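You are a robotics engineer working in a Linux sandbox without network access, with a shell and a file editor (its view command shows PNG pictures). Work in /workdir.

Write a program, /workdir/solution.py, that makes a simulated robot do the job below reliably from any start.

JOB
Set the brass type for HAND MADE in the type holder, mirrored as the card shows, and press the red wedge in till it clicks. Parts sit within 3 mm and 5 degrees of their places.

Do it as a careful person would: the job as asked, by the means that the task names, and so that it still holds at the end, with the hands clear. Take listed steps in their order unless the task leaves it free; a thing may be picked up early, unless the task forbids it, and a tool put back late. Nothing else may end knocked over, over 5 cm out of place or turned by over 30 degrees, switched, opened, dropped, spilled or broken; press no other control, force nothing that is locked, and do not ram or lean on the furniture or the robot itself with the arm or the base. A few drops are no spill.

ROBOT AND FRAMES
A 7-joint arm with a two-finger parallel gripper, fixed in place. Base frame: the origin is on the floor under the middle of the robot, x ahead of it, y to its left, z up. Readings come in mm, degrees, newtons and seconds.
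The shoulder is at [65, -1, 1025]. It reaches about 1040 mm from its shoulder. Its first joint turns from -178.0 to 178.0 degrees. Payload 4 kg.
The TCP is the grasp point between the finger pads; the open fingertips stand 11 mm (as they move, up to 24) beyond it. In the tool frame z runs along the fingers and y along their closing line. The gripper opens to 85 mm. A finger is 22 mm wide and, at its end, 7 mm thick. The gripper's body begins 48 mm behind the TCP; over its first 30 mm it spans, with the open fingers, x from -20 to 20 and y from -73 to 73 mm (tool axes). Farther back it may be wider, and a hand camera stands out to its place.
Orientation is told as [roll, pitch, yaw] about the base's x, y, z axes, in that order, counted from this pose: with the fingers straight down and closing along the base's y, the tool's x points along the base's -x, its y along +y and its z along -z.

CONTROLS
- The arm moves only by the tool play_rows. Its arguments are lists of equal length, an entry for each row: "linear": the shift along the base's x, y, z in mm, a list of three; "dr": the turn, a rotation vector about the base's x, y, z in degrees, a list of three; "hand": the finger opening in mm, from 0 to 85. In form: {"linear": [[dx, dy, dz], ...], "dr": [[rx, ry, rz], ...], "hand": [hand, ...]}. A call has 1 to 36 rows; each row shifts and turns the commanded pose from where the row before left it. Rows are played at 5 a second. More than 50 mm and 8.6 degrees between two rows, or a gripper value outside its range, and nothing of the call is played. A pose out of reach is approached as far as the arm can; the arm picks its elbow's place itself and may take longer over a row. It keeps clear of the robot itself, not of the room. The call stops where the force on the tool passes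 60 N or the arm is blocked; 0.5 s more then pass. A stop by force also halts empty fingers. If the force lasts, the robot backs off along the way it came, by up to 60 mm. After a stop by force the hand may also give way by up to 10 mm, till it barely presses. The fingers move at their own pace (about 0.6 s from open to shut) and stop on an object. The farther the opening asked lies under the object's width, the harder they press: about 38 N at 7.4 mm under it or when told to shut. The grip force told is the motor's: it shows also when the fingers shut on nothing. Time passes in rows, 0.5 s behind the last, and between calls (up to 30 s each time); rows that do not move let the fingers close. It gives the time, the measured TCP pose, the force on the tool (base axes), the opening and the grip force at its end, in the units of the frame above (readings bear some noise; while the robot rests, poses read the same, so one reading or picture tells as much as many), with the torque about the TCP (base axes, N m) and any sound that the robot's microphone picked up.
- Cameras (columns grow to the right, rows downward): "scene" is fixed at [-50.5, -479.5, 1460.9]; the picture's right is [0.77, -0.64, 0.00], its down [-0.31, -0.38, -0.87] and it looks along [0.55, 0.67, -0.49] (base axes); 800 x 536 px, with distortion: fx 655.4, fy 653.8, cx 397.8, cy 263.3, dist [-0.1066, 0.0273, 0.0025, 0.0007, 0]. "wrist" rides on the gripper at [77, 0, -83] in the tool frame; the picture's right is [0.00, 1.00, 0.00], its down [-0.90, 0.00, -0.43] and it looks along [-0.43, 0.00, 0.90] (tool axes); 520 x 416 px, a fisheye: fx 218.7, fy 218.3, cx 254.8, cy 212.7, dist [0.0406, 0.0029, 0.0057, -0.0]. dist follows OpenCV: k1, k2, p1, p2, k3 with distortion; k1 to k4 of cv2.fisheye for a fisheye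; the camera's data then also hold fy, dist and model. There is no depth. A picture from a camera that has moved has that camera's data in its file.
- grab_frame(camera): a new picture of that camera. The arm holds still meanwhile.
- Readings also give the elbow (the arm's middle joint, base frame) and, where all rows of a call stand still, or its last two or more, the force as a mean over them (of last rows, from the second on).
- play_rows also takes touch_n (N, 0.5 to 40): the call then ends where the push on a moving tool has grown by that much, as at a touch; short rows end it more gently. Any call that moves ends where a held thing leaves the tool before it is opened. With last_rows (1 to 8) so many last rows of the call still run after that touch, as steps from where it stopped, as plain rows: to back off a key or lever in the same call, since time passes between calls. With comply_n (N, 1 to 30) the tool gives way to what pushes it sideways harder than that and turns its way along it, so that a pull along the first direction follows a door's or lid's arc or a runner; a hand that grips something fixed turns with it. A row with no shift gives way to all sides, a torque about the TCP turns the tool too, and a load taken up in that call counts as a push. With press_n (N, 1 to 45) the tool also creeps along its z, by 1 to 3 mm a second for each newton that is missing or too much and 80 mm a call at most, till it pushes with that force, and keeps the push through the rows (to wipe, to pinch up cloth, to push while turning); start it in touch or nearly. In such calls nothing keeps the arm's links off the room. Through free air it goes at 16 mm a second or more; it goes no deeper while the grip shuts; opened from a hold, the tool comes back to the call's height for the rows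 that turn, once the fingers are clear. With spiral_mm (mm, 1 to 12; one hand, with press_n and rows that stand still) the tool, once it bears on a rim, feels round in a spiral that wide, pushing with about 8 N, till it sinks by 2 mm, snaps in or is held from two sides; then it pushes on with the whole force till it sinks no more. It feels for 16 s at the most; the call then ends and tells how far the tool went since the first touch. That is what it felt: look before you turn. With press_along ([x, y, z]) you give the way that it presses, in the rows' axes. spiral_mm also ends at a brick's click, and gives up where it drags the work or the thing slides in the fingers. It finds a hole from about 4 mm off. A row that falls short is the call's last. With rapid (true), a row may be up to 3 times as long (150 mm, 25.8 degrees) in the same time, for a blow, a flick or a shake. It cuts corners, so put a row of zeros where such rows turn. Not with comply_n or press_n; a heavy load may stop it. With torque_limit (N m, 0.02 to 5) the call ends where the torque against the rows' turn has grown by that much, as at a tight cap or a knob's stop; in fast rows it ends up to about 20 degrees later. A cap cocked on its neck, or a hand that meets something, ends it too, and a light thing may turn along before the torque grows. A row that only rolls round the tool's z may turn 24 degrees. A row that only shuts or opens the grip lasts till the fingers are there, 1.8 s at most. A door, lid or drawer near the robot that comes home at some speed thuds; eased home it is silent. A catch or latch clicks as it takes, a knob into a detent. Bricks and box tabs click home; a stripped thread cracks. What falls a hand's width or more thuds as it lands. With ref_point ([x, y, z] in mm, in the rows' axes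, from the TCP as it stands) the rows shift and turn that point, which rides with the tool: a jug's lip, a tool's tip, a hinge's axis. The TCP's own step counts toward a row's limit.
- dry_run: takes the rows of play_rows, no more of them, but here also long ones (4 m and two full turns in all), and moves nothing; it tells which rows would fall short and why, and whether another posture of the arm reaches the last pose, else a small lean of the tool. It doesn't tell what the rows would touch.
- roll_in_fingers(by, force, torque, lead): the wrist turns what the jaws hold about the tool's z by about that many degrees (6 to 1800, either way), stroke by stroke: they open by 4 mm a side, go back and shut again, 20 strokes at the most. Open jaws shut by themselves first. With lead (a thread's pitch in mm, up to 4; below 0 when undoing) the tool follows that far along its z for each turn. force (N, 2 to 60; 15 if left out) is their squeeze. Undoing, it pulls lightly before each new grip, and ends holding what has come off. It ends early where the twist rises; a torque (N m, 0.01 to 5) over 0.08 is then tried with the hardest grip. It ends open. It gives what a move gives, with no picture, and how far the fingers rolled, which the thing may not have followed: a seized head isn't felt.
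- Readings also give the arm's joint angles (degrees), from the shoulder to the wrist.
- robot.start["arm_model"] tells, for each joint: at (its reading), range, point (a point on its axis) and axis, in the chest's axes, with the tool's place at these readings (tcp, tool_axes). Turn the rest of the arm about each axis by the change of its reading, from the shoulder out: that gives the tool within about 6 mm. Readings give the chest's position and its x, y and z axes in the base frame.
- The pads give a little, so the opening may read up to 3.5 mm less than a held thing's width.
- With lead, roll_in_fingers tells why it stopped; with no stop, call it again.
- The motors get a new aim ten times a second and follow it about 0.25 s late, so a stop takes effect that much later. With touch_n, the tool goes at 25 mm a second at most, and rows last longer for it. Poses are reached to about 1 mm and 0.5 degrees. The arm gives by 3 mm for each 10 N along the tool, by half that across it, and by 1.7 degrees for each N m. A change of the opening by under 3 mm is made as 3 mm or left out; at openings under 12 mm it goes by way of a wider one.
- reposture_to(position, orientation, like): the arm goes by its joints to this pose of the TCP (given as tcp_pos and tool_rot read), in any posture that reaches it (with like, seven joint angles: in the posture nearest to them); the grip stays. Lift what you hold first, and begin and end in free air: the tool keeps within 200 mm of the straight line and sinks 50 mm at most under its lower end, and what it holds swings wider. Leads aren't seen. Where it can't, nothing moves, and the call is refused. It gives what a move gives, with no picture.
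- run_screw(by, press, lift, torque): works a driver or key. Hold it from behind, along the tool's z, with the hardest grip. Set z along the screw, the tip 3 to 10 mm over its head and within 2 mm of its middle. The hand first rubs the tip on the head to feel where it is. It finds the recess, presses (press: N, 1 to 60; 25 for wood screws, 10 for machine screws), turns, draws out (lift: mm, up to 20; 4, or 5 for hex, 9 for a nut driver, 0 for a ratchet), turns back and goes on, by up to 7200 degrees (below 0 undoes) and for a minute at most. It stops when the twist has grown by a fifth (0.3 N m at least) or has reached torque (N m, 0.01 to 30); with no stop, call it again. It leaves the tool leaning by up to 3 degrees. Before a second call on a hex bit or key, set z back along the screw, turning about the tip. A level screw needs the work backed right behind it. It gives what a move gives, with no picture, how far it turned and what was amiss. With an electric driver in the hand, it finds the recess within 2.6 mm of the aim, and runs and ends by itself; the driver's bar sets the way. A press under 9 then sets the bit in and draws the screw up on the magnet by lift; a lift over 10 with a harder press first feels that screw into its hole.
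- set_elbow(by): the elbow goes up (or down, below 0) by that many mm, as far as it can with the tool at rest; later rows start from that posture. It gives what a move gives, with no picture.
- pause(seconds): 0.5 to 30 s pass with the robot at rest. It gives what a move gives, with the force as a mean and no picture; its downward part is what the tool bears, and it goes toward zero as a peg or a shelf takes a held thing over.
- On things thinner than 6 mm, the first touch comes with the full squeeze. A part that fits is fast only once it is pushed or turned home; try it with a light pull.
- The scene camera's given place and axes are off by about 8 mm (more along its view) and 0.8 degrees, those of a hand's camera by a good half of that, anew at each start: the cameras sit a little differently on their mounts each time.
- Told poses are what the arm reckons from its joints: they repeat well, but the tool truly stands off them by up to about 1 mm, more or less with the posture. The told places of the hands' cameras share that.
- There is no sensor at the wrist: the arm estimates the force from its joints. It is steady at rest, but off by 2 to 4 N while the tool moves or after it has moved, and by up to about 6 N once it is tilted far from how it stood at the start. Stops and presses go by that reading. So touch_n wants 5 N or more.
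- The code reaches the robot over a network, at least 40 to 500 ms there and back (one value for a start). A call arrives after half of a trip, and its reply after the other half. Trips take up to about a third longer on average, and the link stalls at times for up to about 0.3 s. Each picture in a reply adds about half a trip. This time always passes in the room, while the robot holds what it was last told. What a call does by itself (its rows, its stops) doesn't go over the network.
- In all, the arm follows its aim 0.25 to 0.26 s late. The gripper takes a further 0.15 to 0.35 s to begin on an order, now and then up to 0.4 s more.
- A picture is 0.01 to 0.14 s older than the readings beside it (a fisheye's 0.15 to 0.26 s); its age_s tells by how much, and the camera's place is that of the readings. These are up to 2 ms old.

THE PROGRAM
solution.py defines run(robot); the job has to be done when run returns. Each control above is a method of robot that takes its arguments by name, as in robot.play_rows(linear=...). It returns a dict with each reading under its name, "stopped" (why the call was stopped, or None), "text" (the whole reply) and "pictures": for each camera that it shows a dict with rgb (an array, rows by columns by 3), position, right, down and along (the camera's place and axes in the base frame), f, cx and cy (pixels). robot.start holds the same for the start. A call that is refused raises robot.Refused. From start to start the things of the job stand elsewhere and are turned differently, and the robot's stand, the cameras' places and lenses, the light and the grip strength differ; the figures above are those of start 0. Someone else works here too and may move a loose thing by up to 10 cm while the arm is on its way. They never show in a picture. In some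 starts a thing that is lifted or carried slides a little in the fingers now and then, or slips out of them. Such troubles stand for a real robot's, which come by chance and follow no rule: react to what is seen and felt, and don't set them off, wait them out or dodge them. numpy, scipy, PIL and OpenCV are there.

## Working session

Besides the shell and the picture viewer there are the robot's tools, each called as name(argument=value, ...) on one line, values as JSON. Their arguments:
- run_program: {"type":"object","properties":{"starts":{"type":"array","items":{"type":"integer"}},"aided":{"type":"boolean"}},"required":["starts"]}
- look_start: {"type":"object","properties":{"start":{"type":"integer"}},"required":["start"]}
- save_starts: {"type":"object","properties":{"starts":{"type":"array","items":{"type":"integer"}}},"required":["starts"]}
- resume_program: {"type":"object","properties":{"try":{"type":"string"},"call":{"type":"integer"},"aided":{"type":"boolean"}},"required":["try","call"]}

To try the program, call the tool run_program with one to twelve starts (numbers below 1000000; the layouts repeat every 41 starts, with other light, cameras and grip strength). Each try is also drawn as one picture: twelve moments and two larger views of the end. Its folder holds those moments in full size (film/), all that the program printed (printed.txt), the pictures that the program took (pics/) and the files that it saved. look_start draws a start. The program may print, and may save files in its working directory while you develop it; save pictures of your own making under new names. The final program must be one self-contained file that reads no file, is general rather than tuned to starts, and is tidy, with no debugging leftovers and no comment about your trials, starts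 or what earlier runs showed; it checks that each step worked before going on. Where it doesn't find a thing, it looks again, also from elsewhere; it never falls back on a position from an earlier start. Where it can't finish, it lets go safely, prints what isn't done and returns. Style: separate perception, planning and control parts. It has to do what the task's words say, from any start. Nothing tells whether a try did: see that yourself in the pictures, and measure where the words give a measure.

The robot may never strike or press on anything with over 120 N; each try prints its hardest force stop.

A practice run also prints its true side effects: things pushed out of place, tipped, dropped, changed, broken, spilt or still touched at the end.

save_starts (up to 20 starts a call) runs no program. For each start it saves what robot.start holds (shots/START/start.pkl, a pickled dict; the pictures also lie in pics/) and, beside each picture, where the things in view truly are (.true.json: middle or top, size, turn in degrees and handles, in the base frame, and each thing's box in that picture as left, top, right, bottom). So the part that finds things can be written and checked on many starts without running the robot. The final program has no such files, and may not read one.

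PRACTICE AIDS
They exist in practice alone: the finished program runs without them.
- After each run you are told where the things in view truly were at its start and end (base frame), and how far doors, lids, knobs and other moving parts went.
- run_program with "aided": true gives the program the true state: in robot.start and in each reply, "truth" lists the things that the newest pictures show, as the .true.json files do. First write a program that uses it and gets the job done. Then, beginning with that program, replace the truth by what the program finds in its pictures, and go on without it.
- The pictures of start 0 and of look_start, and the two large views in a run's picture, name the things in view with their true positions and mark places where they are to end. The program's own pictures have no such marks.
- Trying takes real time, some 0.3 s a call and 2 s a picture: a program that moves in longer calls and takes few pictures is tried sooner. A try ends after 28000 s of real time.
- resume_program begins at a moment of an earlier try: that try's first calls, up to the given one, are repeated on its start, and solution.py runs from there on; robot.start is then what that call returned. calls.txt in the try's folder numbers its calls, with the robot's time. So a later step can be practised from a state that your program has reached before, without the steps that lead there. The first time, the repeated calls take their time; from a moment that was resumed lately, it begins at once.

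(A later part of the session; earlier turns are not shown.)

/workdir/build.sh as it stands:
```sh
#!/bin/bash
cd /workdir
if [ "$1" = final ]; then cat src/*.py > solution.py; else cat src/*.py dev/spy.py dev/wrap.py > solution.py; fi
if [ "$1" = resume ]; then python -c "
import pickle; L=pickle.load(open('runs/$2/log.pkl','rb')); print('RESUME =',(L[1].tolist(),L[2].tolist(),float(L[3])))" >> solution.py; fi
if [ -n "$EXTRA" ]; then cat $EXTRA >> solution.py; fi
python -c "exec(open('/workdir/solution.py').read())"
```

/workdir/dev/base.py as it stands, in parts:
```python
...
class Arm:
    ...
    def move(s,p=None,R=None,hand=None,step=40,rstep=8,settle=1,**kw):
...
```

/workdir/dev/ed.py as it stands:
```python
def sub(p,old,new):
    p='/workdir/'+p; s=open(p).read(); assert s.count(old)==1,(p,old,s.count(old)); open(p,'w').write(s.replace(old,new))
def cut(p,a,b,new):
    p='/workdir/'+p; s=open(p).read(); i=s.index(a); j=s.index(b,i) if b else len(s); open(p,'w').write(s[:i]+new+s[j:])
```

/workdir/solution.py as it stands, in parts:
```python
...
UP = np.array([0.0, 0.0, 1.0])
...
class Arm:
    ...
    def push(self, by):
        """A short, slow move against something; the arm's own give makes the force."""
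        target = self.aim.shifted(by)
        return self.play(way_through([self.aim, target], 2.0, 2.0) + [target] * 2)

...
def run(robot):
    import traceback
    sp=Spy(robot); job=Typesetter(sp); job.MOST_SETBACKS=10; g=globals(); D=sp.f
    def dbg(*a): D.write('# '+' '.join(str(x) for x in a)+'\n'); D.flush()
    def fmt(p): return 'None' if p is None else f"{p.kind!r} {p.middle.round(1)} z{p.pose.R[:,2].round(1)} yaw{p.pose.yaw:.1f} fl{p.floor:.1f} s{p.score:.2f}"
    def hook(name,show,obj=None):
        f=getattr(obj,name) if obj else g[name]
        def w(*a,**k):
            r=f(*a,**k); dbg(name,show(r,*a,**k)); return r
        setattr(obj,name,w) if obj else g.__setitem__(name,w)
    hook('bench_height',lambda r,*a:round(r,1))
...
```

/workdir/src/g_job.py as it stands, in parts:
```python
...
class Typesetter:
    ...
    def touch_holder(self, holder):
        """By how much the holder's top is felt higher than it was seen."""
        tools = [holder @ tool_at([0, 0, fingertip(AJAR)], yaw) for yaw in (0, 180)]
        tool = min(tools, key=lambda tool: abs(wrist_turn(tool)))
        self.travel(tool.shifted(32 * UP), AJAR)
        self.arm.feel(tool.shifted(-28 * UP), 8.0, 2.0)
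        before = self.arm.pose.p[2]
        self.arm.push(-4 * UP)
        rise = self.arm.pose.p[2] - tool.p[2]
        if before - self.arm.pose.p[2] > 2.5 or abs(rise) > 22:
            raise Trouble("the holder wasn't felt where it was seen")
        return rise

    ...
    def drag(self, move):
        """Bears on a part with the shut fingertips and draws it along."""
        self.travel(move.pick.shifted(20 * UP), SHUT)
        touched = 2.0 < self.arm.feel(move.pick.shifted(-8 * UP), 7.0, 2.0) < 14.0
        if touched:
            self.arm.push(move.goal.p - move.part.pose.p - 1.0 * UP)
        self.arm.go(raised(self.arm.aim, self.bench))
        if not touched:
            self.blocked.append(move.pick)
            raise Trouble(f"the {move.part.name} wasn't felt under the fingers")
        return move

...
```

resume_program(try="029_start27", call=382)

```text
start 27: the program ran to its end; ended at 1907 s after 531 calls; force stops 0; side effects: none; picture: runs/032_start27/film.png
truly, at the start (base frame, mm): type holder middle [585.0, 275.0, 903.0], turned -43.0 degrees; letter h type block middle [368.0, 495.0, 902.0], turned -40.0 degrees; letter a type block middle [251.0, 528.0, 902.0], turned 141.0 degrees; letter n type block middle [367.0, 572.0, 902.0], turned -47.0 degrees; letter d type block middle [369.0, 417.0, 902.0], turned -41.0 degrees; blank type block middle [289.0, 569.0, 900.0], turned -38.0 degrees; letter m type block middle [446.0, 499.0, 902.0], turned -46.0 degrees; letter a type block middle [328.0, 532.0, 902.0], turned -39.0 degrees; letter d type block middle [327.0, 609.0, 902.0], turned 134.0 degrees; letter e type block middle [330.0, 454.0, 902.0], turned 45.0 degrees; locking wedge middle [463.0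, 258.0, 893.0], turned -79.0 degrees; letter t type block middle [290.0, 491.0, 902.0], turned -46.0 degrees; letter l type block middle [407.0, 458.0, 902.0], turned 139.0 degrees; type tray middle [348.0, 513.0, 889.0], turned -43.0 degrees; letter k type block middle [406.0, 536.0, 902.0], turned -39.0 degrees
truly, at the end (base frame, mm): type holder middle [585.0, 275.0, 903.0], turned -43.0 degrees; letter h type block middle [595.0, 265.0, 923.0], turned -43.0 degrees; letter a type block middle [585.0, 341.0, 893.0], turned -166.0 degrees; letter n type block middle [573.0, 286.0, 923.0], turned -43.0 degrees; letter d type block middle [562.0, 297.0, 923.0], turned -43.0 degrees; blank type block middle [552.0, 305.0, 921.0], turned -43.0 degrees; letter m type block middle [542.0, 316.0, 923.0], turned -43.0 degrees; letter a type block middle [584.0, 276.0, 923.0], turned -43.0 degrees; letter d type block middle [327.0, 609.0, 902.0], turned 134.0 degrees; letter e type block middle [330.0, 454.0, 902.0], turned 45.0 degrees; locking wedge middle [463.0, 258.0, 893.0], turned -79.0 degrees; letter t type block middle [290.0, 491.0, 902.0], turned -46.0 degrees; letter l type block middle [407.0, 458.0, 902.0], turned 139.0 degrees; type tray middle [348.0, 513.0, 889.0], turned -43.0 degrees; letter k type block middle [406.0, 536.0, 902.0], turned -39.0 degrees; setting card middle [671.0, 359.0, 945.0], turned -46.0 degrees
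truly, parts that move: burnisher switch turns from 0 (shut) to 50 (open) degrees: -0 at the start, -0 to -0 on the way, -0 at the end; gauge lift key slides from 0 (shut) to 16 (open) mm: -0 at the start, -0 to -0 on the way, -0 at the end
[c51] Setback: the letter A isn't where it was put.
[c107] Setback: the letter A isn't where it was put.
[c163] Setback: the letter A isn't where it was put.
[c214] Setback: the letter A isn't where it was put.
[c265] Setback: the letter A isn't where it was put.
[c316] Setback: the letter A isn't where it was put.
[c367] Setback: the letter A isn't where it was put.
[c422] Setback: the letter A isn't where it was put.
[c474] Setback: the letter A isn't where it was put.
[c529] Setback: the letter A isn't where it was put.
[c530] Not finished: of 'HAND MADE', 'HAND M' is set; the wedge is not locked.
```

```bash
cd /workdir && grep '^#' runs/032_start27/trace.txt | grep -E "inspect.*'A'|drag" | cut -c1-160 | head -12; grep -E "^(4[0-6]) " runs/032_start27/trace.txt | cut -c1-300; grep -E "drag" runs/030_start27/trace.txt | grep -v '^#' | cut -c1-300 | head -8
```

```text
# inspect (array([611., 315., 895.]), 'A', "'A' [618.3 314.3 893.6] z[ 0.3 -1.   0. ] yaw16.1 fl885.1 s0.89")
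# drag ("'A' [618.3 314.3 893.6] z[ 0.3 -1.   0. ] yaw16.1 fl885.1 s0.89", array([-130.,  124.,    0.]))
# inspect (array([488., 438., 894.]), 'A', 'None')
# inspect (array([604., 320., 895.]), 'A', "'A' [613.9 317.3 893.6] z[ 0.3 -1.   0. ] yaw16.5 fl885.1 s0.89")
# drag ("'A' [613.9 317.3 893.6] z[ 0.3 -1.   0. ] yaw16.5 fl885.1 s0.89", array([-127.,  120.,    0.]))
# inspect (array([487., 438., 894.]), 'A', 'None')
# inspect (array([610., 321., 895.]), 'A', "'A' [610.3 319.6 893.6] z[ 0.3 -1.   0. ] yaw16.5 fl885.1 s0.90")
# drag ("'A' [610.3 319.6 893.6] z[ 0.3 -1.   0. ] yaw16.5 fl885.1 s0.90", array([-124.,  117.,    0.]))
# inspect (array([487., 437., 894.]), 'A', 'None')
# inspect (array([599., 325., 895.]), 'A', "'A' [605.8 323.9 893.6] z[ 0.3 -1.   0. ] yaw15.9 fl885.1 s0.90")
# drag ("'A' [605.8 323.9 893.6] z[ 0.3 -1.   0. ] yaw15.9 fl885.1 s0.90", array([-119.,  113.,    0.]))
# inspect (array([487., 437., 894.]), 'A', 'None')
40 play_rows go<travel<drag<w n15 d[218.3 158.9 -31.5] r[  0.   0. -77.] h0 {} | clock: 776.7; tcp_pos: [617.3, 314.3, 946.4]; tool_rot: [0.0, 0.1, 134.9]; ft_force: [1.0, 1.1, 1.1]; moment: [0.09, 0.26, -0.06]; grip_width: 0.0; grip_force: 29.4; joint angles: [42.1, 53.4, 37.9, 46.1, -29.5, 87.5, -
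41 play_rows feel<w<drag<w n15 d[  0.5   0.  -28.2] r[-0. -0.  0.] h0 {'touch_n': 7.0} | clock: 780.4; tcp_pos: [618.3, 313.7, 926.0]; tool_rot: [0.0, 0.1, 134.9]; ft_force: [-1.3, 1.2, 1.4]; moment: [0.14, -0.13, -0.19]; grip_width: 0.0; grip_force: 29.0; joint angles: [42.4, 54.1, 37.4, 48.7, -29.
42 play_rows push<drag<w<advance n36 d[-52.2  49.6  -0.4] r[0. 0. 0.] h0 {} | clock: 788.4; tcp_pos: [567.2, 364.5, 925.8]; tool_rot: [0.0, 0.1, 134.9]; ft_force: [1.2, 1.4, 2.4]; moment: [0.07, 0.17, 0.03]; grip_width: 0.0; grip_force: 30.2; joint angles: [50.2, 51.5, 37.3, 54.4, -28.5, 81.7, -65.5
43 play_rows push<drag<w<advance n36 d[-52.2  49.6  -0.4] r[0. 0. 0.] h0 {} | clock: 796.2; tcp_pos: [517.3, 414.9, 925.8]; tool_rot: [-0.1, 0.1, 134.9]; ft_force: [0.9, -0.6, 0.6]; moment: [0.39, 0.18, -0.16]; grip_width: 0.0; grip_force: 30.1; joint angles: [57.2, 50.4, 36.9, 56.7, -27.9, 80.4, -7
44 play_rows push<drag<w<advance n20 d[-26.1  24.8  -0.2] r[0. 0. 0.] h0 {} | clock: 801.0; tcp_pos: [491.9, 439.7, 925.6]; tool_rot: [-0.1, 0.1, 134.9]; ft_force: [1.0, -0.9, 1.9]; mean force: [0.89, -0.83, 1.85]; moment: [0.34, 0.16, 0.03]; grip_width: 0.0; grip_force: 29.6; joint angles: [60.5, 5
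45 play_rows go<drag<w<advance n3 d[ 0.   0.  52.1] r[0. 0. 0.] h0 {} | clock: 802.3; tcp_pos: [492.1, 440.2, 977.7]; tool_rot: [-0.1, 0.1, 134.9]; ft_force: [1.1, 1.2, 1.8]; moment: [0.05, 0.06, -0.25]; grip_width: 0.0; grip_force: 30.1; joint angles: [59.9, 48.7, 38.6, 50.2, -27.9, 88.2, -76.3]
46 play_rows go<travel<look_from<inspect n15 d[-17.5 -16.7  -0.3] r[ 0.  0. 91.] h32 {} | clock: 806.4; tcp_pos: [473.8, 423.5, 977.7]; tool_rot: [0.0, 0.1, -134.6]; ft_force: [1.1, 1.4, 1.1]; mean force: [1.01, 1.27, 0.99]; moment: [0.06, 0.1, -0.15]; grip_width: 31.8; grip_force: 0.1; joint angles
40 play_rows go<travel<drag<w n23 d[216.8 158.6 -30.9] r[  -0.    0. -152.] h0 {} | clock: 777.9; tcp_pos: [617.9, 313.9, 946.1]; tool_rot: [0.2, -0.1, 59.9]; ft_force: [0.4, 0.5, 1.4]; moment: [0.19, 0.07, -0.22]; grip_width: 0.0; grip_force: 30.0; joint angles: [45.9, 56.2, 52.2, 46.3, -41.3, 91.0
41 play_rows feel<w<drag<w n15 d[  0.2   0.3 -28.1] r[-0.  0.  0.] h0 {'touch_n': 7.0} | clock: 781.6; tcp_pos: [618.0, 313.9, 925.7]; tool_rot: [0.2, -0.1, 59.9]; ft_force: [-0.3, 1.4, 3.6]; moment: [0.19, 0.07, -0.13]; grip_width: 0.0; grip_force: 29.8; joint angles: [46.4, 57.0, 51.7, 48.9, -41.4
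42 play_rows push<drag<w<advance n13 d[10.  17.3 -1. ] r[0. 0. 0.] h0 {} | clock: 784.9; tcp_pos: [628.3, 331.1, 925.8]; tool_rot: [0.2, -0.1, 59.9]; ft_force: [0.1, -0.3, 4.7]; mean force: [0.09, -0.26, 4.73]; moment: [0.04, 0.15, -0.16]; grip_width: 0.0; grip_force: 29.7; joint angles: [44.8, 59.5
43 play_rows go<drag<w<advance n3 d[ 0.   0.  52.4] r[0. 0. 0.] h0 {} | clock: 786.2; tcp_pos: [628.5, 330.9, 977.6]; tool_rot: [0.2, -0.2, 59.9]; ft_force: [0.7, 1.1, 1.1]; moment: [0.09, 0.03, -0.09]; grip_width: 0.0; grip_force: 29.6; joint angles: [42.0, 57.9, 50.3, 33.1, -41.5, 98.6, -137.0]
55 play_rows go<travel<drag<w n22 d[102.3 -64.4 -31. ] r[  -0.    0. -138.] h0 {} | clock: 819.7; tcp_pos: [623.0, 323.0, 946.1]; tool_rot: [0.0, -0.3, 59.8]; ft_force: [0.6, 0.9, 1.1]; moment: [0.14, 0.1, -0.08]; grip_width: 0.0; grip_force: 28.9; joint angles: [45.7, 57.6, 53.6, 43.4, -43.2, 92.4,
56 play_rows feel<w<drag<w n15 d[  0.3  -0.2 -28.1] r[0. 0. 0.] h0 {'touch_n': 7.0} | clock: 823.4; tcp_pos: [623.2, 323.7, 925.9]; tool_rot: [0.0, -0.3, 59.8]; ft_force: [-0.6, 0.9, 2.0]; moment: [0.05, -0.1, 0.04]; grip_width: 0.0; grip_force: 30.0; joint angles: [46.3, 58.5, 53.0, 45.8, -43.2, 89
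57 play_rows push<drag<w<advance n20 d[-17.5  30.3  -1. ] r[0. 0. 0.] h0 {} | clock: 828.0; tcp_pos: [605.5, 353.4, 925.7]; tool_rot: [-0.1, -0.3, 59.8]; ft_force: [1.4, -0.9, 5.2]; mean force: [1.46, -0.88, 5.05]; moment: [0.05, 0.03, -0.11]; grip_width: 0.0; grip_force: 26.6; joint angles: [49.3, 
58 play_rows go<drag<w<advance n3 d[ 0.   0.  52.2] r[0. 0. 0.] h0 {} | clock: 829.3; tcp_pos: [605.4, 353.1, 976.2]; tool_rot: [0.1, -0.2, 59.8]; ft_force: [0.5, 1.7, 1.3]; moment: [-0.06, 0.11, -0.17]; grip_width: 0.0; grip_force: 29.2; joint angles: [46.7, 56.7, 52.3, 37.7, -42.0, 96.9, -137.8]
```

```bash
cd /workdir && cat > /tmp/e1.py <<'EOF'
from ed import *
sub('src/g_job.py','''            self.arm.push(move.goal.p - move.part.pose.p - 1.0 * UP)
''','''            self.arm.push(-4 * UP)
            self.arm.push(move.goal.p - move.part.pose.p)
''')
EOF
PYTHONPATH=dev python /tmp/e1.py && ./build.sh resume 029_start27 && sed -i 's/job.MOST_SETBACKS=10/job.MOST_SETBACKS=4/' solution.py
```

```text
(no output)
```

resume_program(try="029_start27", call=382)

```text
start 27: the program ran to its end; ended at 1054 s after 174 calls; force stops 0; side effects: none; picture: runs/033_start27/film.png
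truly, at the start (base frame, mm): type holder middle [585.0, 275.0, 903.0], turned -43.0 degrees; letter h type block middle [368.0, 495.0, 902.0], turned -40.0 degrees; letter a type block middle [251.0, 528.0, 902.0], turned 141.0 degrees; letter n type block middle [367.0, 572.0, 902.0], turned -47.0 degrees; letter d type block middle [369.0, 417.0, 902.0], turned -41.0 degrees; blank type block middle [289.0, 569.0, 900.0], turned -38.0 degrees; letter m type block middle [446.0, 499.0, 902.0], turned -46.0 degrees; letter a type block middle [328.0, 532.0, 902.0], turned -39.0 degrees; letter d type block middle [327.0, 609.0, 902.0], turned 134.0 degrees; letter e type block middle [330.0, 454.0, 902.0], turned 45.0 degrees; locking wedge middle [463.0, 258.0, 893.0], turned -79.0 degrees; letter t type block middle [290.0, 491.0, 902.0], turned -46.0 degrees; letter l type block middle [407.0, 458.0, 902.0], turned 139.0 degrees; type tray middle [348.0, 513.0, 889.0], turned -43.0 degrees; letter k type block middle [406.0, 536.0, 902.0], turned -39.0 degrees
truly, at the end (base frame, mm): type holder middle [585.0, 275.0, 903.0], turned -43.0 degrees; letter h type block middle [595.0, 265.0, 923.0], turned -43.0 degrees; letter a type block middle [530.0, 327.0, 923.0], turned -43.0 degrees; letter n type block middle [573.0, 286.0, 923.0], turned -43.0 degrees; letter d type block middle [562.0, 297.0, 923.0], turned -43.0 degrees; blank type block middle [552.0, 305.0, 921.0], turned -43.0 degrees; letter m type block middle [542.0, 316.0, 923.0], turned -43.0 degrees; letter a type block middle [584.0, 276.0, 923.0], turned -43.0 degrees; letter d type block middle [518.0, 337.0, 923.0], turned -43.0 degrees; letter e type block middle [508.0, 347.0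, 923.0], turned -44.0 degrees; locking wedge middle [496.0, 358.0, 927.0], turned -42.0 degrees; letter l type block middle [407.0, 458.0, 902.0], turned 139.0 degrees; setting card middle [671.0, 359.0, 945.0], turned -46.0 degrees; letter t type block middle [290.0, 491.0, 902.0], turned -46.0 degrees; type tray middle [348.0, 513.0, 889.0], turned -43.0 degrees; letter k type block middle [406.0, 536.0, 902.0], turned -39.0 degrees
truly, parts that move: burnisher switch turns from 0 (shut) to 50 (open) degrees: -0 at the start, -0 to -0 on the way, -0 at the end; gauge lift key slides from 0 (shut) to 16 (open) mm: -0 at the start, -0 to -0 on the way, -0 at the end
[c173] The type is set and the wedge has clicked in.
```

```bash
cd /workdir && rm -rf src_bak2 && cp -r src src_bak2 && ./build.sh final && wc -l solution.py && awk 'length>120' solution.py; grep -n -i -E "open\(|pickle|truth|debug|trial|start [0-9]|TODO" solution.py; md5sum solution.py
```

```text
1842 solution.py
7073487dbf032d6f6f477f04f8371f1d  solution.py
```

run_program(starts=[149,156,157,161,162,163])

```text
start 149: the program ran to its end; ended at 476 s after 260 calls; force stops 0; side effects: none; picture: runs/034_start149/film.png
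truly, at the start (base frame, mm): type holder middle [435.0, 239.0, 903.0], turned -48.0 degrees; letter h type block middle [216.0, 480.0, 902.0], turned -31.0 degrees; letter a type block middle [95.0, 495.0, 902.0], turned 150.0 degrees; letter n type block middle [202.0, 557.0, 902.0], turned -38.0 degrees; letter d type block middle [229.0, 404.0, 902.0], turned -32.0 degrees; blank type block middle [126.0, 541.0, 900.0], turned -29.0 degrees; letter m type block middle [292.0, 496.0, 902.0], turned -37.0 degrees; letter a type block middle [171.0, 511.0, 902.0], turned -30.0 degrees; letter d type block middle [158.0, 587.0, 902.0], turned 143.0 degrees; letter e type block middle [184.0, 434.0, 902.0], turned 54.0 degrees; locking wedge middle [266.0, 274.0, 893.0], turned 7.0 degrees; setting card middle [563.0, 323.0, 945.0], turned -45.0 degrees; letter l type block middle [260.0, 450.0, 902.0], turned 148.0 degrees
truly, at the end (base frame, mm): type holder middle [410.0, 173.0, 903.0], turned -48.0 degrees; letter h type block middle [420.0, 162.0, 923.0], turned -48.0 degrees; letter a type block middle [410.0, 174.0, 923.0], turned -48.0 degrees; letter n type block middle [399.0, 185.0, 923.0], turned -48.0 degrees; letter d type block middle [389.0, 196.0, 923.0], turned -48.0 degrees; blank type block middle [380.0, 206.0, 921.0], turned -48.0 degrees; letter m type block middle [371.0, 217.0, 923.0], turned -48.0 degrees; letter a type block middle [359.0, 229.0, 923.0], turned -48.0 degrees; letter d type block middle [349.0, 241.0, 923.0], turned -48.0 degrees; letter e type block middle [339.0, 252.0, 923.0], turned -48.0 degrees; locking wedge middle [329.0, 263.0, 927.0], turned -48.0 degrees; letter l type block middle [260.0, 450.0, 902.0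], turned 148.0 degrees; setting card middle [563.0, 323.0, 945.0], turned -45.0 degrees; letter t type block middle [139.0, 464.0, 902.0], turned -37.0 degrees; type tray middle [193.0, 496.0, 889.0], turned -34.0 degrees; letter k type block middle [247.0, 527.0, 902.0], turned -30.0 degrees
truly, parts that move: gauge foot slides from 0 (shut) to 16 (open) mm: -0 at the start, -0 to -0 on the way, -0 at the end; gauge lift key slides from 0 (shut) to 16 (open) mm: -0 at the start, -0 to -0 on the way, -0 at the end; burnisher switch turns from 0 (shut) to 50 (open) degrees: -0 at the start, -0 to -0 on the way, -0 at the end; top drawer slides from 0 (shut) to 475 (open) mm: 0 at the start, 0 to 0 on the way, 0 at the end; burnishing wheel turns from 0 (shut) to 360 (open) degrees: 0 at the start, 0 to 0 on the way, 0 at the end
Setback: the holder wasn't felt where it was seen.
The type is set and the wedge has clicked in.

start 156: the program ran to its end; ended at 392 s after 231 calls; force stops 0; side effects: none; picture: runs/034_start156/film.png
truly, at the start (base frame, mm): type holder middle [523.0, 249.0, 903.0], turned -56.0 degrees; letter h type block middle [285.0, 463.0, 902.0], turned -36.0 degrees; letter a type block middle [166.0, 486.0, 902.0], turned 145.0 degrees; letter n type block middle [278.0, 540.0, 902.0], turned -43.0 degrees; letter d type block middle [292.0, 385.0, 902.0], turned -37.0 degrees; blank type block middle [201.0, 530.0, 900.0], turned -34.0 degrees; letter m type block middle [362.0, 473.0, 902.0], turned -42.0 degrees; letter a type block middle [243.0, 496.0, 902.0], turned -35.0 degrees; letter d type block middle [236.0, 574.0, 902.0], turned 138.0 degrees; letter e type block middle [250.0, 419.0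, 902.0], turned 49.0 degrees; locking wedge middle [421.0, 225.0, 893.0], turned -42.0 degrees; letter t type block middle [208.0, 453.0, 902.0], turned -42.0 degrees; letter l type block middle [327.0, 429.0, 902.0], turned 143.0 degrees; type tray middle [264.0, 479.0, 889.0], turned -39.0 degrees; letter k type block middle [320.0, 506.0, 902.0], turned -35.0 degrees
truly, at the end (base frame, mm): type holder middle [523.0, 249.0, 903.0], turned -56.0 degrees; letter h type block middle [531.0, 237.0, 923.0], turned -56.0 degrees; letter a type block middle [522.0, 250.0, 923.0], turned -56.0 degrees; letter n type block middle [514.0, 263.0, 923.0], turned -56.0 degrees; letter d type block middle [505.0, 275.0, 923.0], turned -56.0 degrees; blank type block middle [498.0, 286.0, 921.0], turned -56.0 degrees; letter m type block middle [490.0, 298.0, 923.0], turned -56.0 degrees; letter a type block middle [480.0, 312.0, 923.0], turned -56.0 degrees; letter d type block middle [471.0, 325.0, 923.0], turned -56.0 degrees; letter e type block middle [464.0, 337.0, 923.0], turned -56.0 degrees; locking wedge middle [455.0, 350.0, 927.0], turned -56.0 degrees; letter l type block middle [327.0, 429.0, 902.0], turned 143.0 degrees; letter t type block middle [208.0, 453.0, 902.0], turned -42.0 degrees; type tray middle [264.0, 479.0, 889.0], turned -39.0 degrees; letter k type block middle [320.0, 506.0, 902.0], turned -35.0 degrees; setting card middle [625.0, 346.0, 945.0], turned -45.0 degrees
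truly, parts that move: gauge lift key slides from 0 (shut) to 16 (open) mm: -0 at the start, -0 to -0 on the way, -0 at the end; burnisher switch turns from 0 (shut) to 50 (open) degrees: -0 at the start, -0 to -0 on the way, -0 at the end; gauge foot slides from 0 (shut) to 16 (open) mm: -0 at the start, -0 to -0 on the way, -0 at the end; top drawer slides from 0 (shut) to 475 (open) mm: 0 at the start, 0 to 0 on the way, 0 at the end
The type is set and the wedge has clicked in.

start 157: the program ran to its end; ended at 428 s after 233 calls; force stops 0; side effects: none; picture: runs/034_start157/film.png
truly, at the start (base frame, mm): type holder middle [612.0, 254.0, 903.0], turned -46.0 degrees; letter h type block middle [341.0, 511.0, 902.0], turned -64.0 degrees; letter a type block middle [248.0, 588.0, 902.0], turned 117.0 degrees; letter n type block middle [372.0, 582.0, 902.0], turned -71.0 degrees; letter d type block middle [311.0, 439.0, 902.0], turned -65.0 degrees; blank type block middle [300.0, 610.0, 900.0], turned -62.0 degrees; letter m type block middle [414.0, 482.0, 902.0], turned -70.0 degrees; letter a type block middle [321.0, 560.0, 902.0], turned -63.0 degrees; letter d type block middle [351.0, 632.0, 902.0], turned 110.0 degrees; letter e type block middle [290.0, 489.0, 902.0], turned 21.0 degrees; locking wedge middle [472.0, 225.0, 893.0], turned -179.0 degrees; letter l type block middle [362.0, 461.0, 902.0], turned 115.0 degrees; letter k type block middle [393.0, 532.0, 902.0], turned -63.0 degrees; letter t type block middle [269.0, 539.0, 902.0], turned -70.0 degrees; type tray middle [331.0, 535.0, 889.0], turned -67.0 degrees; setting card middle [669.0, 359.0, 945.0], turned -45.0 degrees
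truly, at the end (base frame, mm): type holder middle [613.0, 254.0, 903.0], turned -46.0 degrees; letter h type block middle [622.0, 243.0, 923.0], turned -46.0 degrees; letter a type block middle [612.0, 254.0, 923.0], turned -46.0 degrees; letter n type block middle [601.0, 266.0, 923.0], turned -46.0 degrees; letter d type block middle [591.0, 277.0, 923.0], turned -46.0 degrees; blank type block middle [582.0, 286.0, 921.0], turned -46.0 degrees; letter m type block middle [572.0, 296.0, 923.0], turned -46.0 degrees; letter a type block middle [560.0, 309.0, 923.0], turned -46.0 degrees; letter d type block middle [549.0, 320.0, 923.0], turned -46.0 degrees; letter e type block middle [540.0, 330.0, 923.0], turned -46.0 degrees; locking wedge middle [529.0, 342.0, 927.0], turned -46.0 degrees; letter l type block middle [362.0, 461.0, 902.0], turned 115.0 degrees; setting card middle [669.0, 359.0, 945.0], turned -45.0 degrees; letter k type block middle [393.0, 532.0, 902.0], turned -63.0 degrees; type tray middle [331.0, 535.0, 889.0], turned -67.0 degrees; letter t type block middle [269.0, 539.0, 902.0], turned -70.0 degrees
truly, parts that move: gauge lift key slides from 0 (shut) to 16 (open) mm: -0 at the start, -0 to -0 on the way, -0 at the end; hot stamping press ram slides from 0 (shut) to 65 (open) mm: -0 at the start, -0 to -0 on the way, -0 at the end; gauge foot slides from 0 (shut) to 16 (open) mm: -0 at the start, -0 to -0 on the way, -0 at the end; burnisher switch turns from 0 (shut) to 50 (open) degrees: -0 at the start, -0 to -0 on the way, -0 at the end; burnishing wheel turns from 0 (shut) to 360 (open) degrees: 0 at the start, 0 to 0 on the way, 0 at the end
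The type is set and the wedge has clicked in.

start 161: the program ran to its end; ended at 536 s after 290 calls; force stops 0; side effects: none; picture: runs/034_start161/film.png
truly, at the start (base frame, mm): type holder middle [396.0, 194.0, 903.0], turned -38.0 degrees; letter h type block middle [227.0, 460.0, 902.0], turned -27.0 degrees; letter a type block middle [105.0, 464.0, 902.0], turned 154.0 degrees; letter n type block middle [208.0, 535.0, 902.0], turned -34.0 degrees; letter d type block middle [246.0, 384.0, 902.0], turned -28.0 degrees; blank type block middle [133.0, 513.0, 900.0], turned -25.0 degrees; letter m type block middle [302.0, 482.0, 902.0], turned -33.0 degrees; letter a type block middle [180.0, 486.0, 902.0], turned -26.0 degrees; letter d type block middle [161.0, 562.0, 902.0], turned 147.0 degrees; letter e type block middle [199.0, 411.0, 902.0], turned 58.0 degrees; locking wedge middle [281.0, 182.0, 893.0], turned -72.0 degrees; letter l type block middle [274.0, 433.0, 902.0], turned 152.0 degrees; letter t type block middle [152.0, 438.0, 902.0], turned -33.0 degrees; type tray middle [204.0, 473.0, 889.0], turned -30.0 degrees; letter k type block middle [255.0, 509.0, 902.0], turned -26.0 degrees; setting card middle [528.0, 288.0, 945.0], turned -45.0 degrees
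truly, at the end (base frame, mm): type holder middle [396.0, 194.0, 903.0], turned -38.0 degrees; letter h type block middle [407.0, 185.0, 923.0], turned -38.0 degrees; letter a type block middle [395.0, 195.0, 923.0], turned -38.0 degrees; letter n type block middle [383.0, 205.0, 923.0], turned -38.0 degrees; letter d type block middle [372.0, 214.0, 923.0], turned -38.0 degrees; blank type block middle [361.0, 222.0, 921.0], turned -38.0 degrees; letter m type block middle [350.0, 231.0, 923.0], turned -38.0 degrees; letter a type block middle [336.0, 241.0, 923.0], turned -38.0 degrees; letter d type block middle [324.0, 251.0, 923.0], turned -38.0 degrees; letter e type block middle [313.0, 260.0, 923.0], turned -38.0 degrees; locking wedge middle [301.0, 270.0, 927.0], turned -39.0 degrees; setting card middle [528.0, 288.0, 945.0], turned -45.0 degrees; letter l type block middle [274.0, 433.0, 902.0], turned 152.0 degrees; letter t type block middle [152.0, 438.0, 902.0], turned -33.0 degrees; type tray middle [204.0, 473.0, 889.0], turned -30.0 degrees; letter k type block middle [255.0, 509.0, 902.0], turned -26.0 degrees
truly, parts that move: gauge lift key slides from 0 (shut) to 16 (open) mm: -0 at the start, -0 to -0 on the way, -0 at the end; hot stamping press ram slides from 0 (shut) to 65 (open) mm: -0 at the start, -0 to -0 on the way, -0 at the end; burnisher switch turns from 0 (shut) to 50 (open) degrees: -0 at the start, -0 to -0 on the way, -0 at the end; burnishing wheel turns from 0 (shut) to 360 (open) degrees: 0 at the start, 0 to 0 on the way, 0 at the end; gauge foot slides from 0 (shut) to 16 (open) mm: -0 at the start, -0 to -0 on the way, -0 at the end; hot stamping press lever turns from 0 (shut) to 90 (open) degrees: -0 at the start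, -0 to -0 on the way, -0 at the end
Setback: a pose was out of reach.
Setback: a pose was out of reach.
The type is set and the wedge has clicked in.

start 162: the program ran to its end; ended at 883 s after 529 calls; force stops 0; side effects: none; picture: runs/034_start162/film.png
truly, at the start (base frame, mm): type holder middle [522.0, 289.0, 903.0], turned -26.0 degrees; letter h type block middle [325.0, 537.0, 902.0], turned -52.0 degrees; letter a type block middle [218.0, 595.0, 902.0], turned 129.0 degrees; letter n type block middle [341.0, 614.0, 902.0], turned -59.0 degrees; letter d type block middle [310.0, 461.0, 902.0], turned -53.0 degrees; blank type block middle [264.0, 626.0, 900.0], turned -50.0 degrees; letter m type block middle [402.0, 525.0, 902.0], turned -58.0 degrees; letter a type block middle [295.0, 582.0, 902.0], turned -51.0 degrees; letter d type block middle [310.0, 658.0, 902.0], turned 122.0 degrees; letter e type block middle [279.0, 506.0, 902.0], turned 33.0 degrees; locking wedge middle [332.0, 308.0, 893.0], turned -25.0 degrees; letter l type block middle [356.0, 493.0, 902.0], turned 127.0 degrees; letter t type block middle [249.0, 550.0, 902.0], turned -58.0 degrees; type tray middle [310.0, 560.0, 889.0], turned -55.0 degrees; letter k type block middle [371.0, 569.0, 902.0], turned -51.0 degrees
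truly, at the end (base frame, mm): type holder middle [522.0, 289.0, 903.0], turned -26.0 degrees; letter h type block middle [535.0, 282.0, 923.0], turned -26.0 degrees; letter a type block middle [520.0, 289.0, 923.0], turned -26.0 degrees; letter n type block middle [507.0, 296.0, 923.0], turned -26.0 degrees; letter d type block middle [493.0, 302.0, 923.0], turned -25.0 degrees; blank type block middle [481.0, 308.0, 921.0], turned -25.0 degrees; letter m type block middle [468.0, 314.0, 923.0], turned -25.0 degrees; letter a type block middle [453.0, 321.0, 923.0], turned -25.0 degrees; letter d type block middle [439.0, 328.0, 923.0], turned -25.0 degrees; letter e type block middle [426.0, 334.0, 923.0], turned -25.0 degrees; locking wedge middle [412.0, 341.0, 927.0], turned -26.0 degrees; letter l type block middle [356.0, 493.0, 902.0], turned 127.0 degrees; setting card middle [634.0, 394.0, 945.0], turned -45.0 degrees; letter t type block middle [249.0, 550.0, 902.0], turned -58.0 degrees; type tray middle [310.0, 560.0, 889.0], turned -55.0 degrees
truly, parts that move: gauge lift key slides from 0 (shut) to 16 (open) mm: -0 at the start, -0 to -0 on the way, -0 at the end; hot stamping press ram slides from 0 (shut) to 65 (open) mm: -0 at the start, -0 to -0 on the way, -0 at the end; gauge foot slides from 0 (shut) to 16 (open) mm: -0 at the start, -0 to -0 on the way, -0 at the end; burnisher switch turns from 0 (shut) to 50 (open) degrees: -0 at the start, -0 to -0 on the way, -0 at the end; burnishing wheel turns from 0 (shut) to 360 (open) degrees: 0 at the start, 0 to 0 on the way, 0 at the end
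Setback: the arm stopped in row 12: the held thing left the tool; the commanded pose is now the measured one.
Setback: something has come to lie beside the letter N.
Setback: something has come to lie beside the letter N.
Setback: the arm stopped in row 12: the held thing left the tool; the commanded pose is now the measured one.
Setback: the arm stopped in row 6: the held thing left the tool; the commanded pose is now the measured one.
The type is set and the wedge has clicked in.

start 163: the program ran to its end; ended at 517 s after 260 calls; force stops 0; side effects: none; picture: runs/034_start163/film.png
truly, at the start (base frame, mm): type holder middle [432.0, 249.0, 903.0], turned -45.0 degrees; letter h type block middle [186.0, 448.0, 902.0], turned -67.0 degrees; letter a type block middle [95.0, 530.0, 902.0], turned 114.0 degrees; letter n type block middle [219.0, 519.0, 902.0], turned -74.0 degrees; letter d type block middle [152.0, 378.0, 902.0], turned -68.0 degrees; blank type block middle [148.0, 550.0, 900.0], turned -65.0 degrees; letter m type block middle [257.0, 417.0, 902.0], turned -73.0 degrees; letter a type block middle [167.0, 499.0, 902.0], turned -66.0 degrees; letter d type block middle [200.0, 569.0, 902.0], turned 107.0 degrees; letter e type block middle [133.0, 429.0, 902.0], turned 18.0 degrees; locking wedge middle [368.0, 218.0, 893.0], turned -73.0 degrees; letter l type block middle [204.0, 398.0, 902.0], turned 112.0 degrees; letter k type block middle [238.0, 468.0, 902.0], turned -66.0 degrees; letter t type block middle [114.0, 479.0, 902.0], turned -73.0 degrees; type tray middle [176.0, 474.0, 889.0], turned -70.0 degrees; wooden edge slicker middle [370.0, 588.0, 897.0], turned -43.0 degrees
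truly, at the end (base frame, mm): type holder middle [432.0, 249.0, 903.0], turned -45.0 degrees; letter h type block middle [442.0, 239.0, 923.0], turned -45.0 degrees; letter a type block middle [378.0, 303.0, 923.0], turned -45.0 degrees; letter n type block middle [420.0, 261.0, 923.0], turned -45.0 degrees; letter d type block middle [409.0, 271.0, 923.0], turned -45.0 degrees; blank type block middle [400.0, 281.0, 921.0], turned -45.0 degrees; letter m type block middle [390.0, 291.0, 923.0], turned -45.0 degrees; letter a type block middle [431.0, 250.0, 923.0], turned -45.0 degrees; letter d type block middle [367.0, 314.0, 923.0], turned -45.0 degrees; letter e type block middle [357.0, 324.0, 923.0], turned -45.0 degrees; locking wedge middle [346.0, 335.0, 927.0], turned 134.0 degrees; letter l type block middle [204.0, 398.0, 902.0], turned 112.0 degrees; setting card middle [528.0, 288.0, 945.0], turned -45.0 degrees; letter k type block middle [238.0, 468.0, 902.0], turned -66.0 degrees; type tray middle [176.0, 474.0, 889.0], turned -70.0 degrees; letter t type block middle [114.0, 479.0, 902.0], turned -73.0 degrees
truly, parts that move: gauge lift key slides from 0 (shut) to 16 (open) mm: -0 at the start, -0 to -0 on the way, -0 at the end; hot stamping press ram slides from 0 (shut) to 65 (open) mm: -0 at the start, -0 to -0 on the way, -0 at the end; burnisher switch turns from 0 (shut) to 50 (open) degrees: -0 at the start, -0 to -0 on the way, -0 at the end; burnishing wheel turns from 0 (shut) to 360 (open) degrees: 0 at the start, 0 to 0 on the way, 0 at the end; gauge foot slides from 0 (shut) to 16 (open) mm: -0 at the start, -0 to -0 on the way, -0 at the end
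Setback: the letter H isn't where it was.
The type is set and the wedge has clicked in.
```

View /workdir/runs/034_start162/film.png

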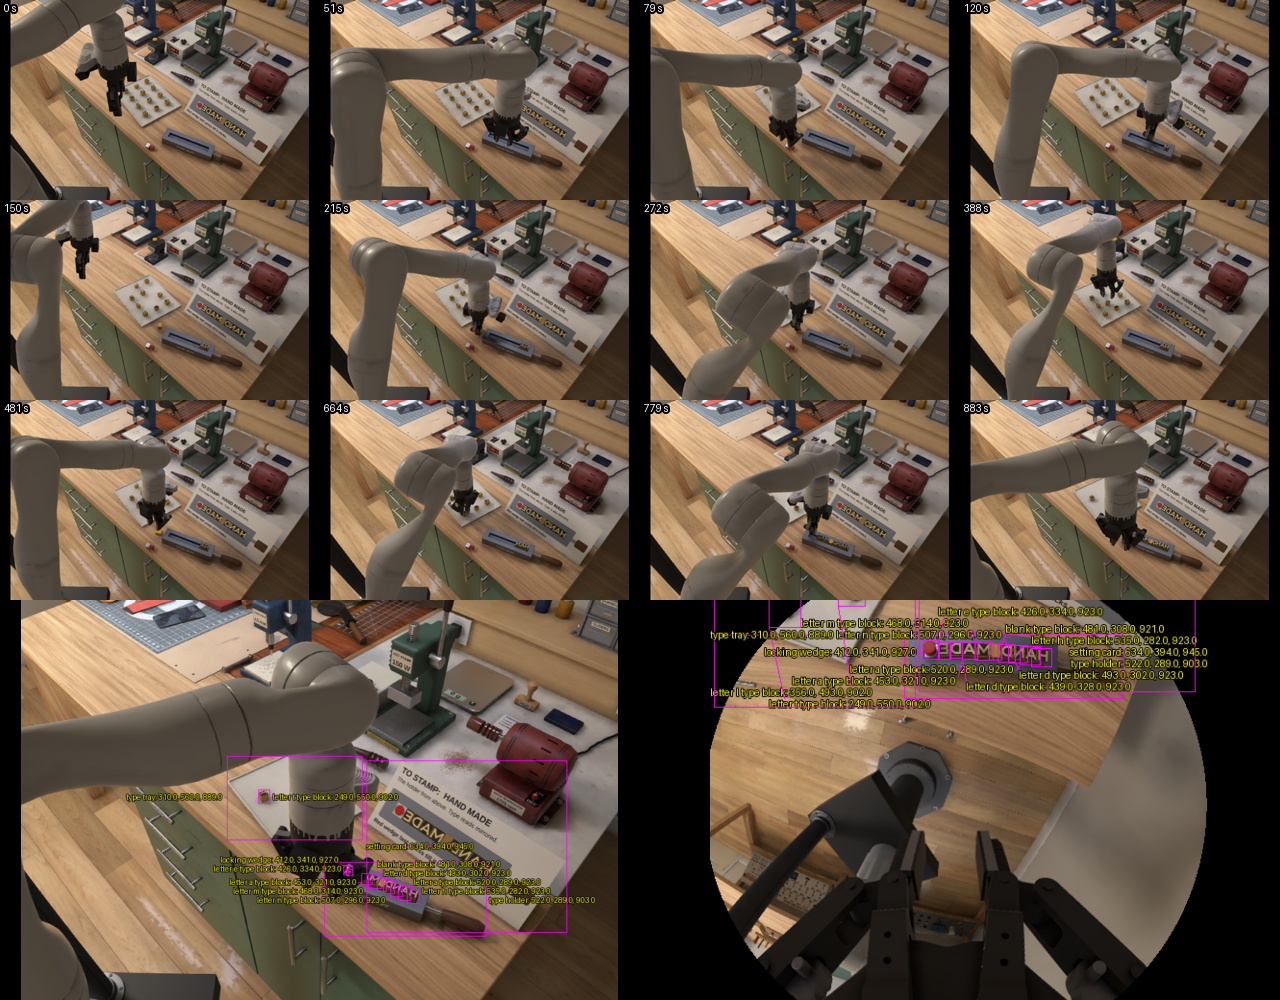

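```bash
cd /workdir; ls runs/034_start161; cat runs/034_start161/printed.txt; grep -n reposture runs/034_start161/calls.txt runs/034_start162/calls.txt; ls runs/034_start161/pics | head -5; ls runs/034_start161/pics | wc -l; ls runs/034_start162/pics | tail -4; ls runs/034_start149/film
```

```text
calls.txt
film
film.png
pics
printed.txt
solution.py
Setback: a pose was out of reach.
Setback: a pose was out of reach.
The type is set and the wedge has clicked in.
runs/034_start161/calls.txt:186:186 341.8 s reposture_to
runs/034_start161/calls.txt:224:224 413.1 s reposture_to
runs/034_start162/calls.txt:174:174 303.2 s reposture_to
runs/034_start162/calls.txt:241:241 401.9 s reposture_to
000_scene.json
000_scene.png
000_wrist.json
000_wrist.png
002_wrist.json
172
577_wrist.json
577_wrist.png
579_wrist.json
579_wrist.png
00_0s.png
01_26s.png
02_51s.png
03_89s.png
04_108s.png
05_149s.png
06_177s.png
07_231s.png
08_276s.png
09_344s.png
10_403s.png
11_476s.png
```

```bash
cd /workdir && md5sum solution.py && wc -l solution.py && ls runs | tail -8 && ls runs/034_start162/pics | tail -12
```

```text
7073487dbf032d6f6f477f04f8371f1d  solution.py
1842 solution.py
032_start27
033_start27
034_start149
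034_start156
034_start157
034_start161
034_start162
034_start163
554_wrist.json
554_wrist.png
557_wrist.json
557_wrist.png
562_wrist.json
562_wrist.png
567_wrist.json
567_wrist.png
577_wrist.json
577_wrist.png
579_wrist.json
579_wrist.png
```

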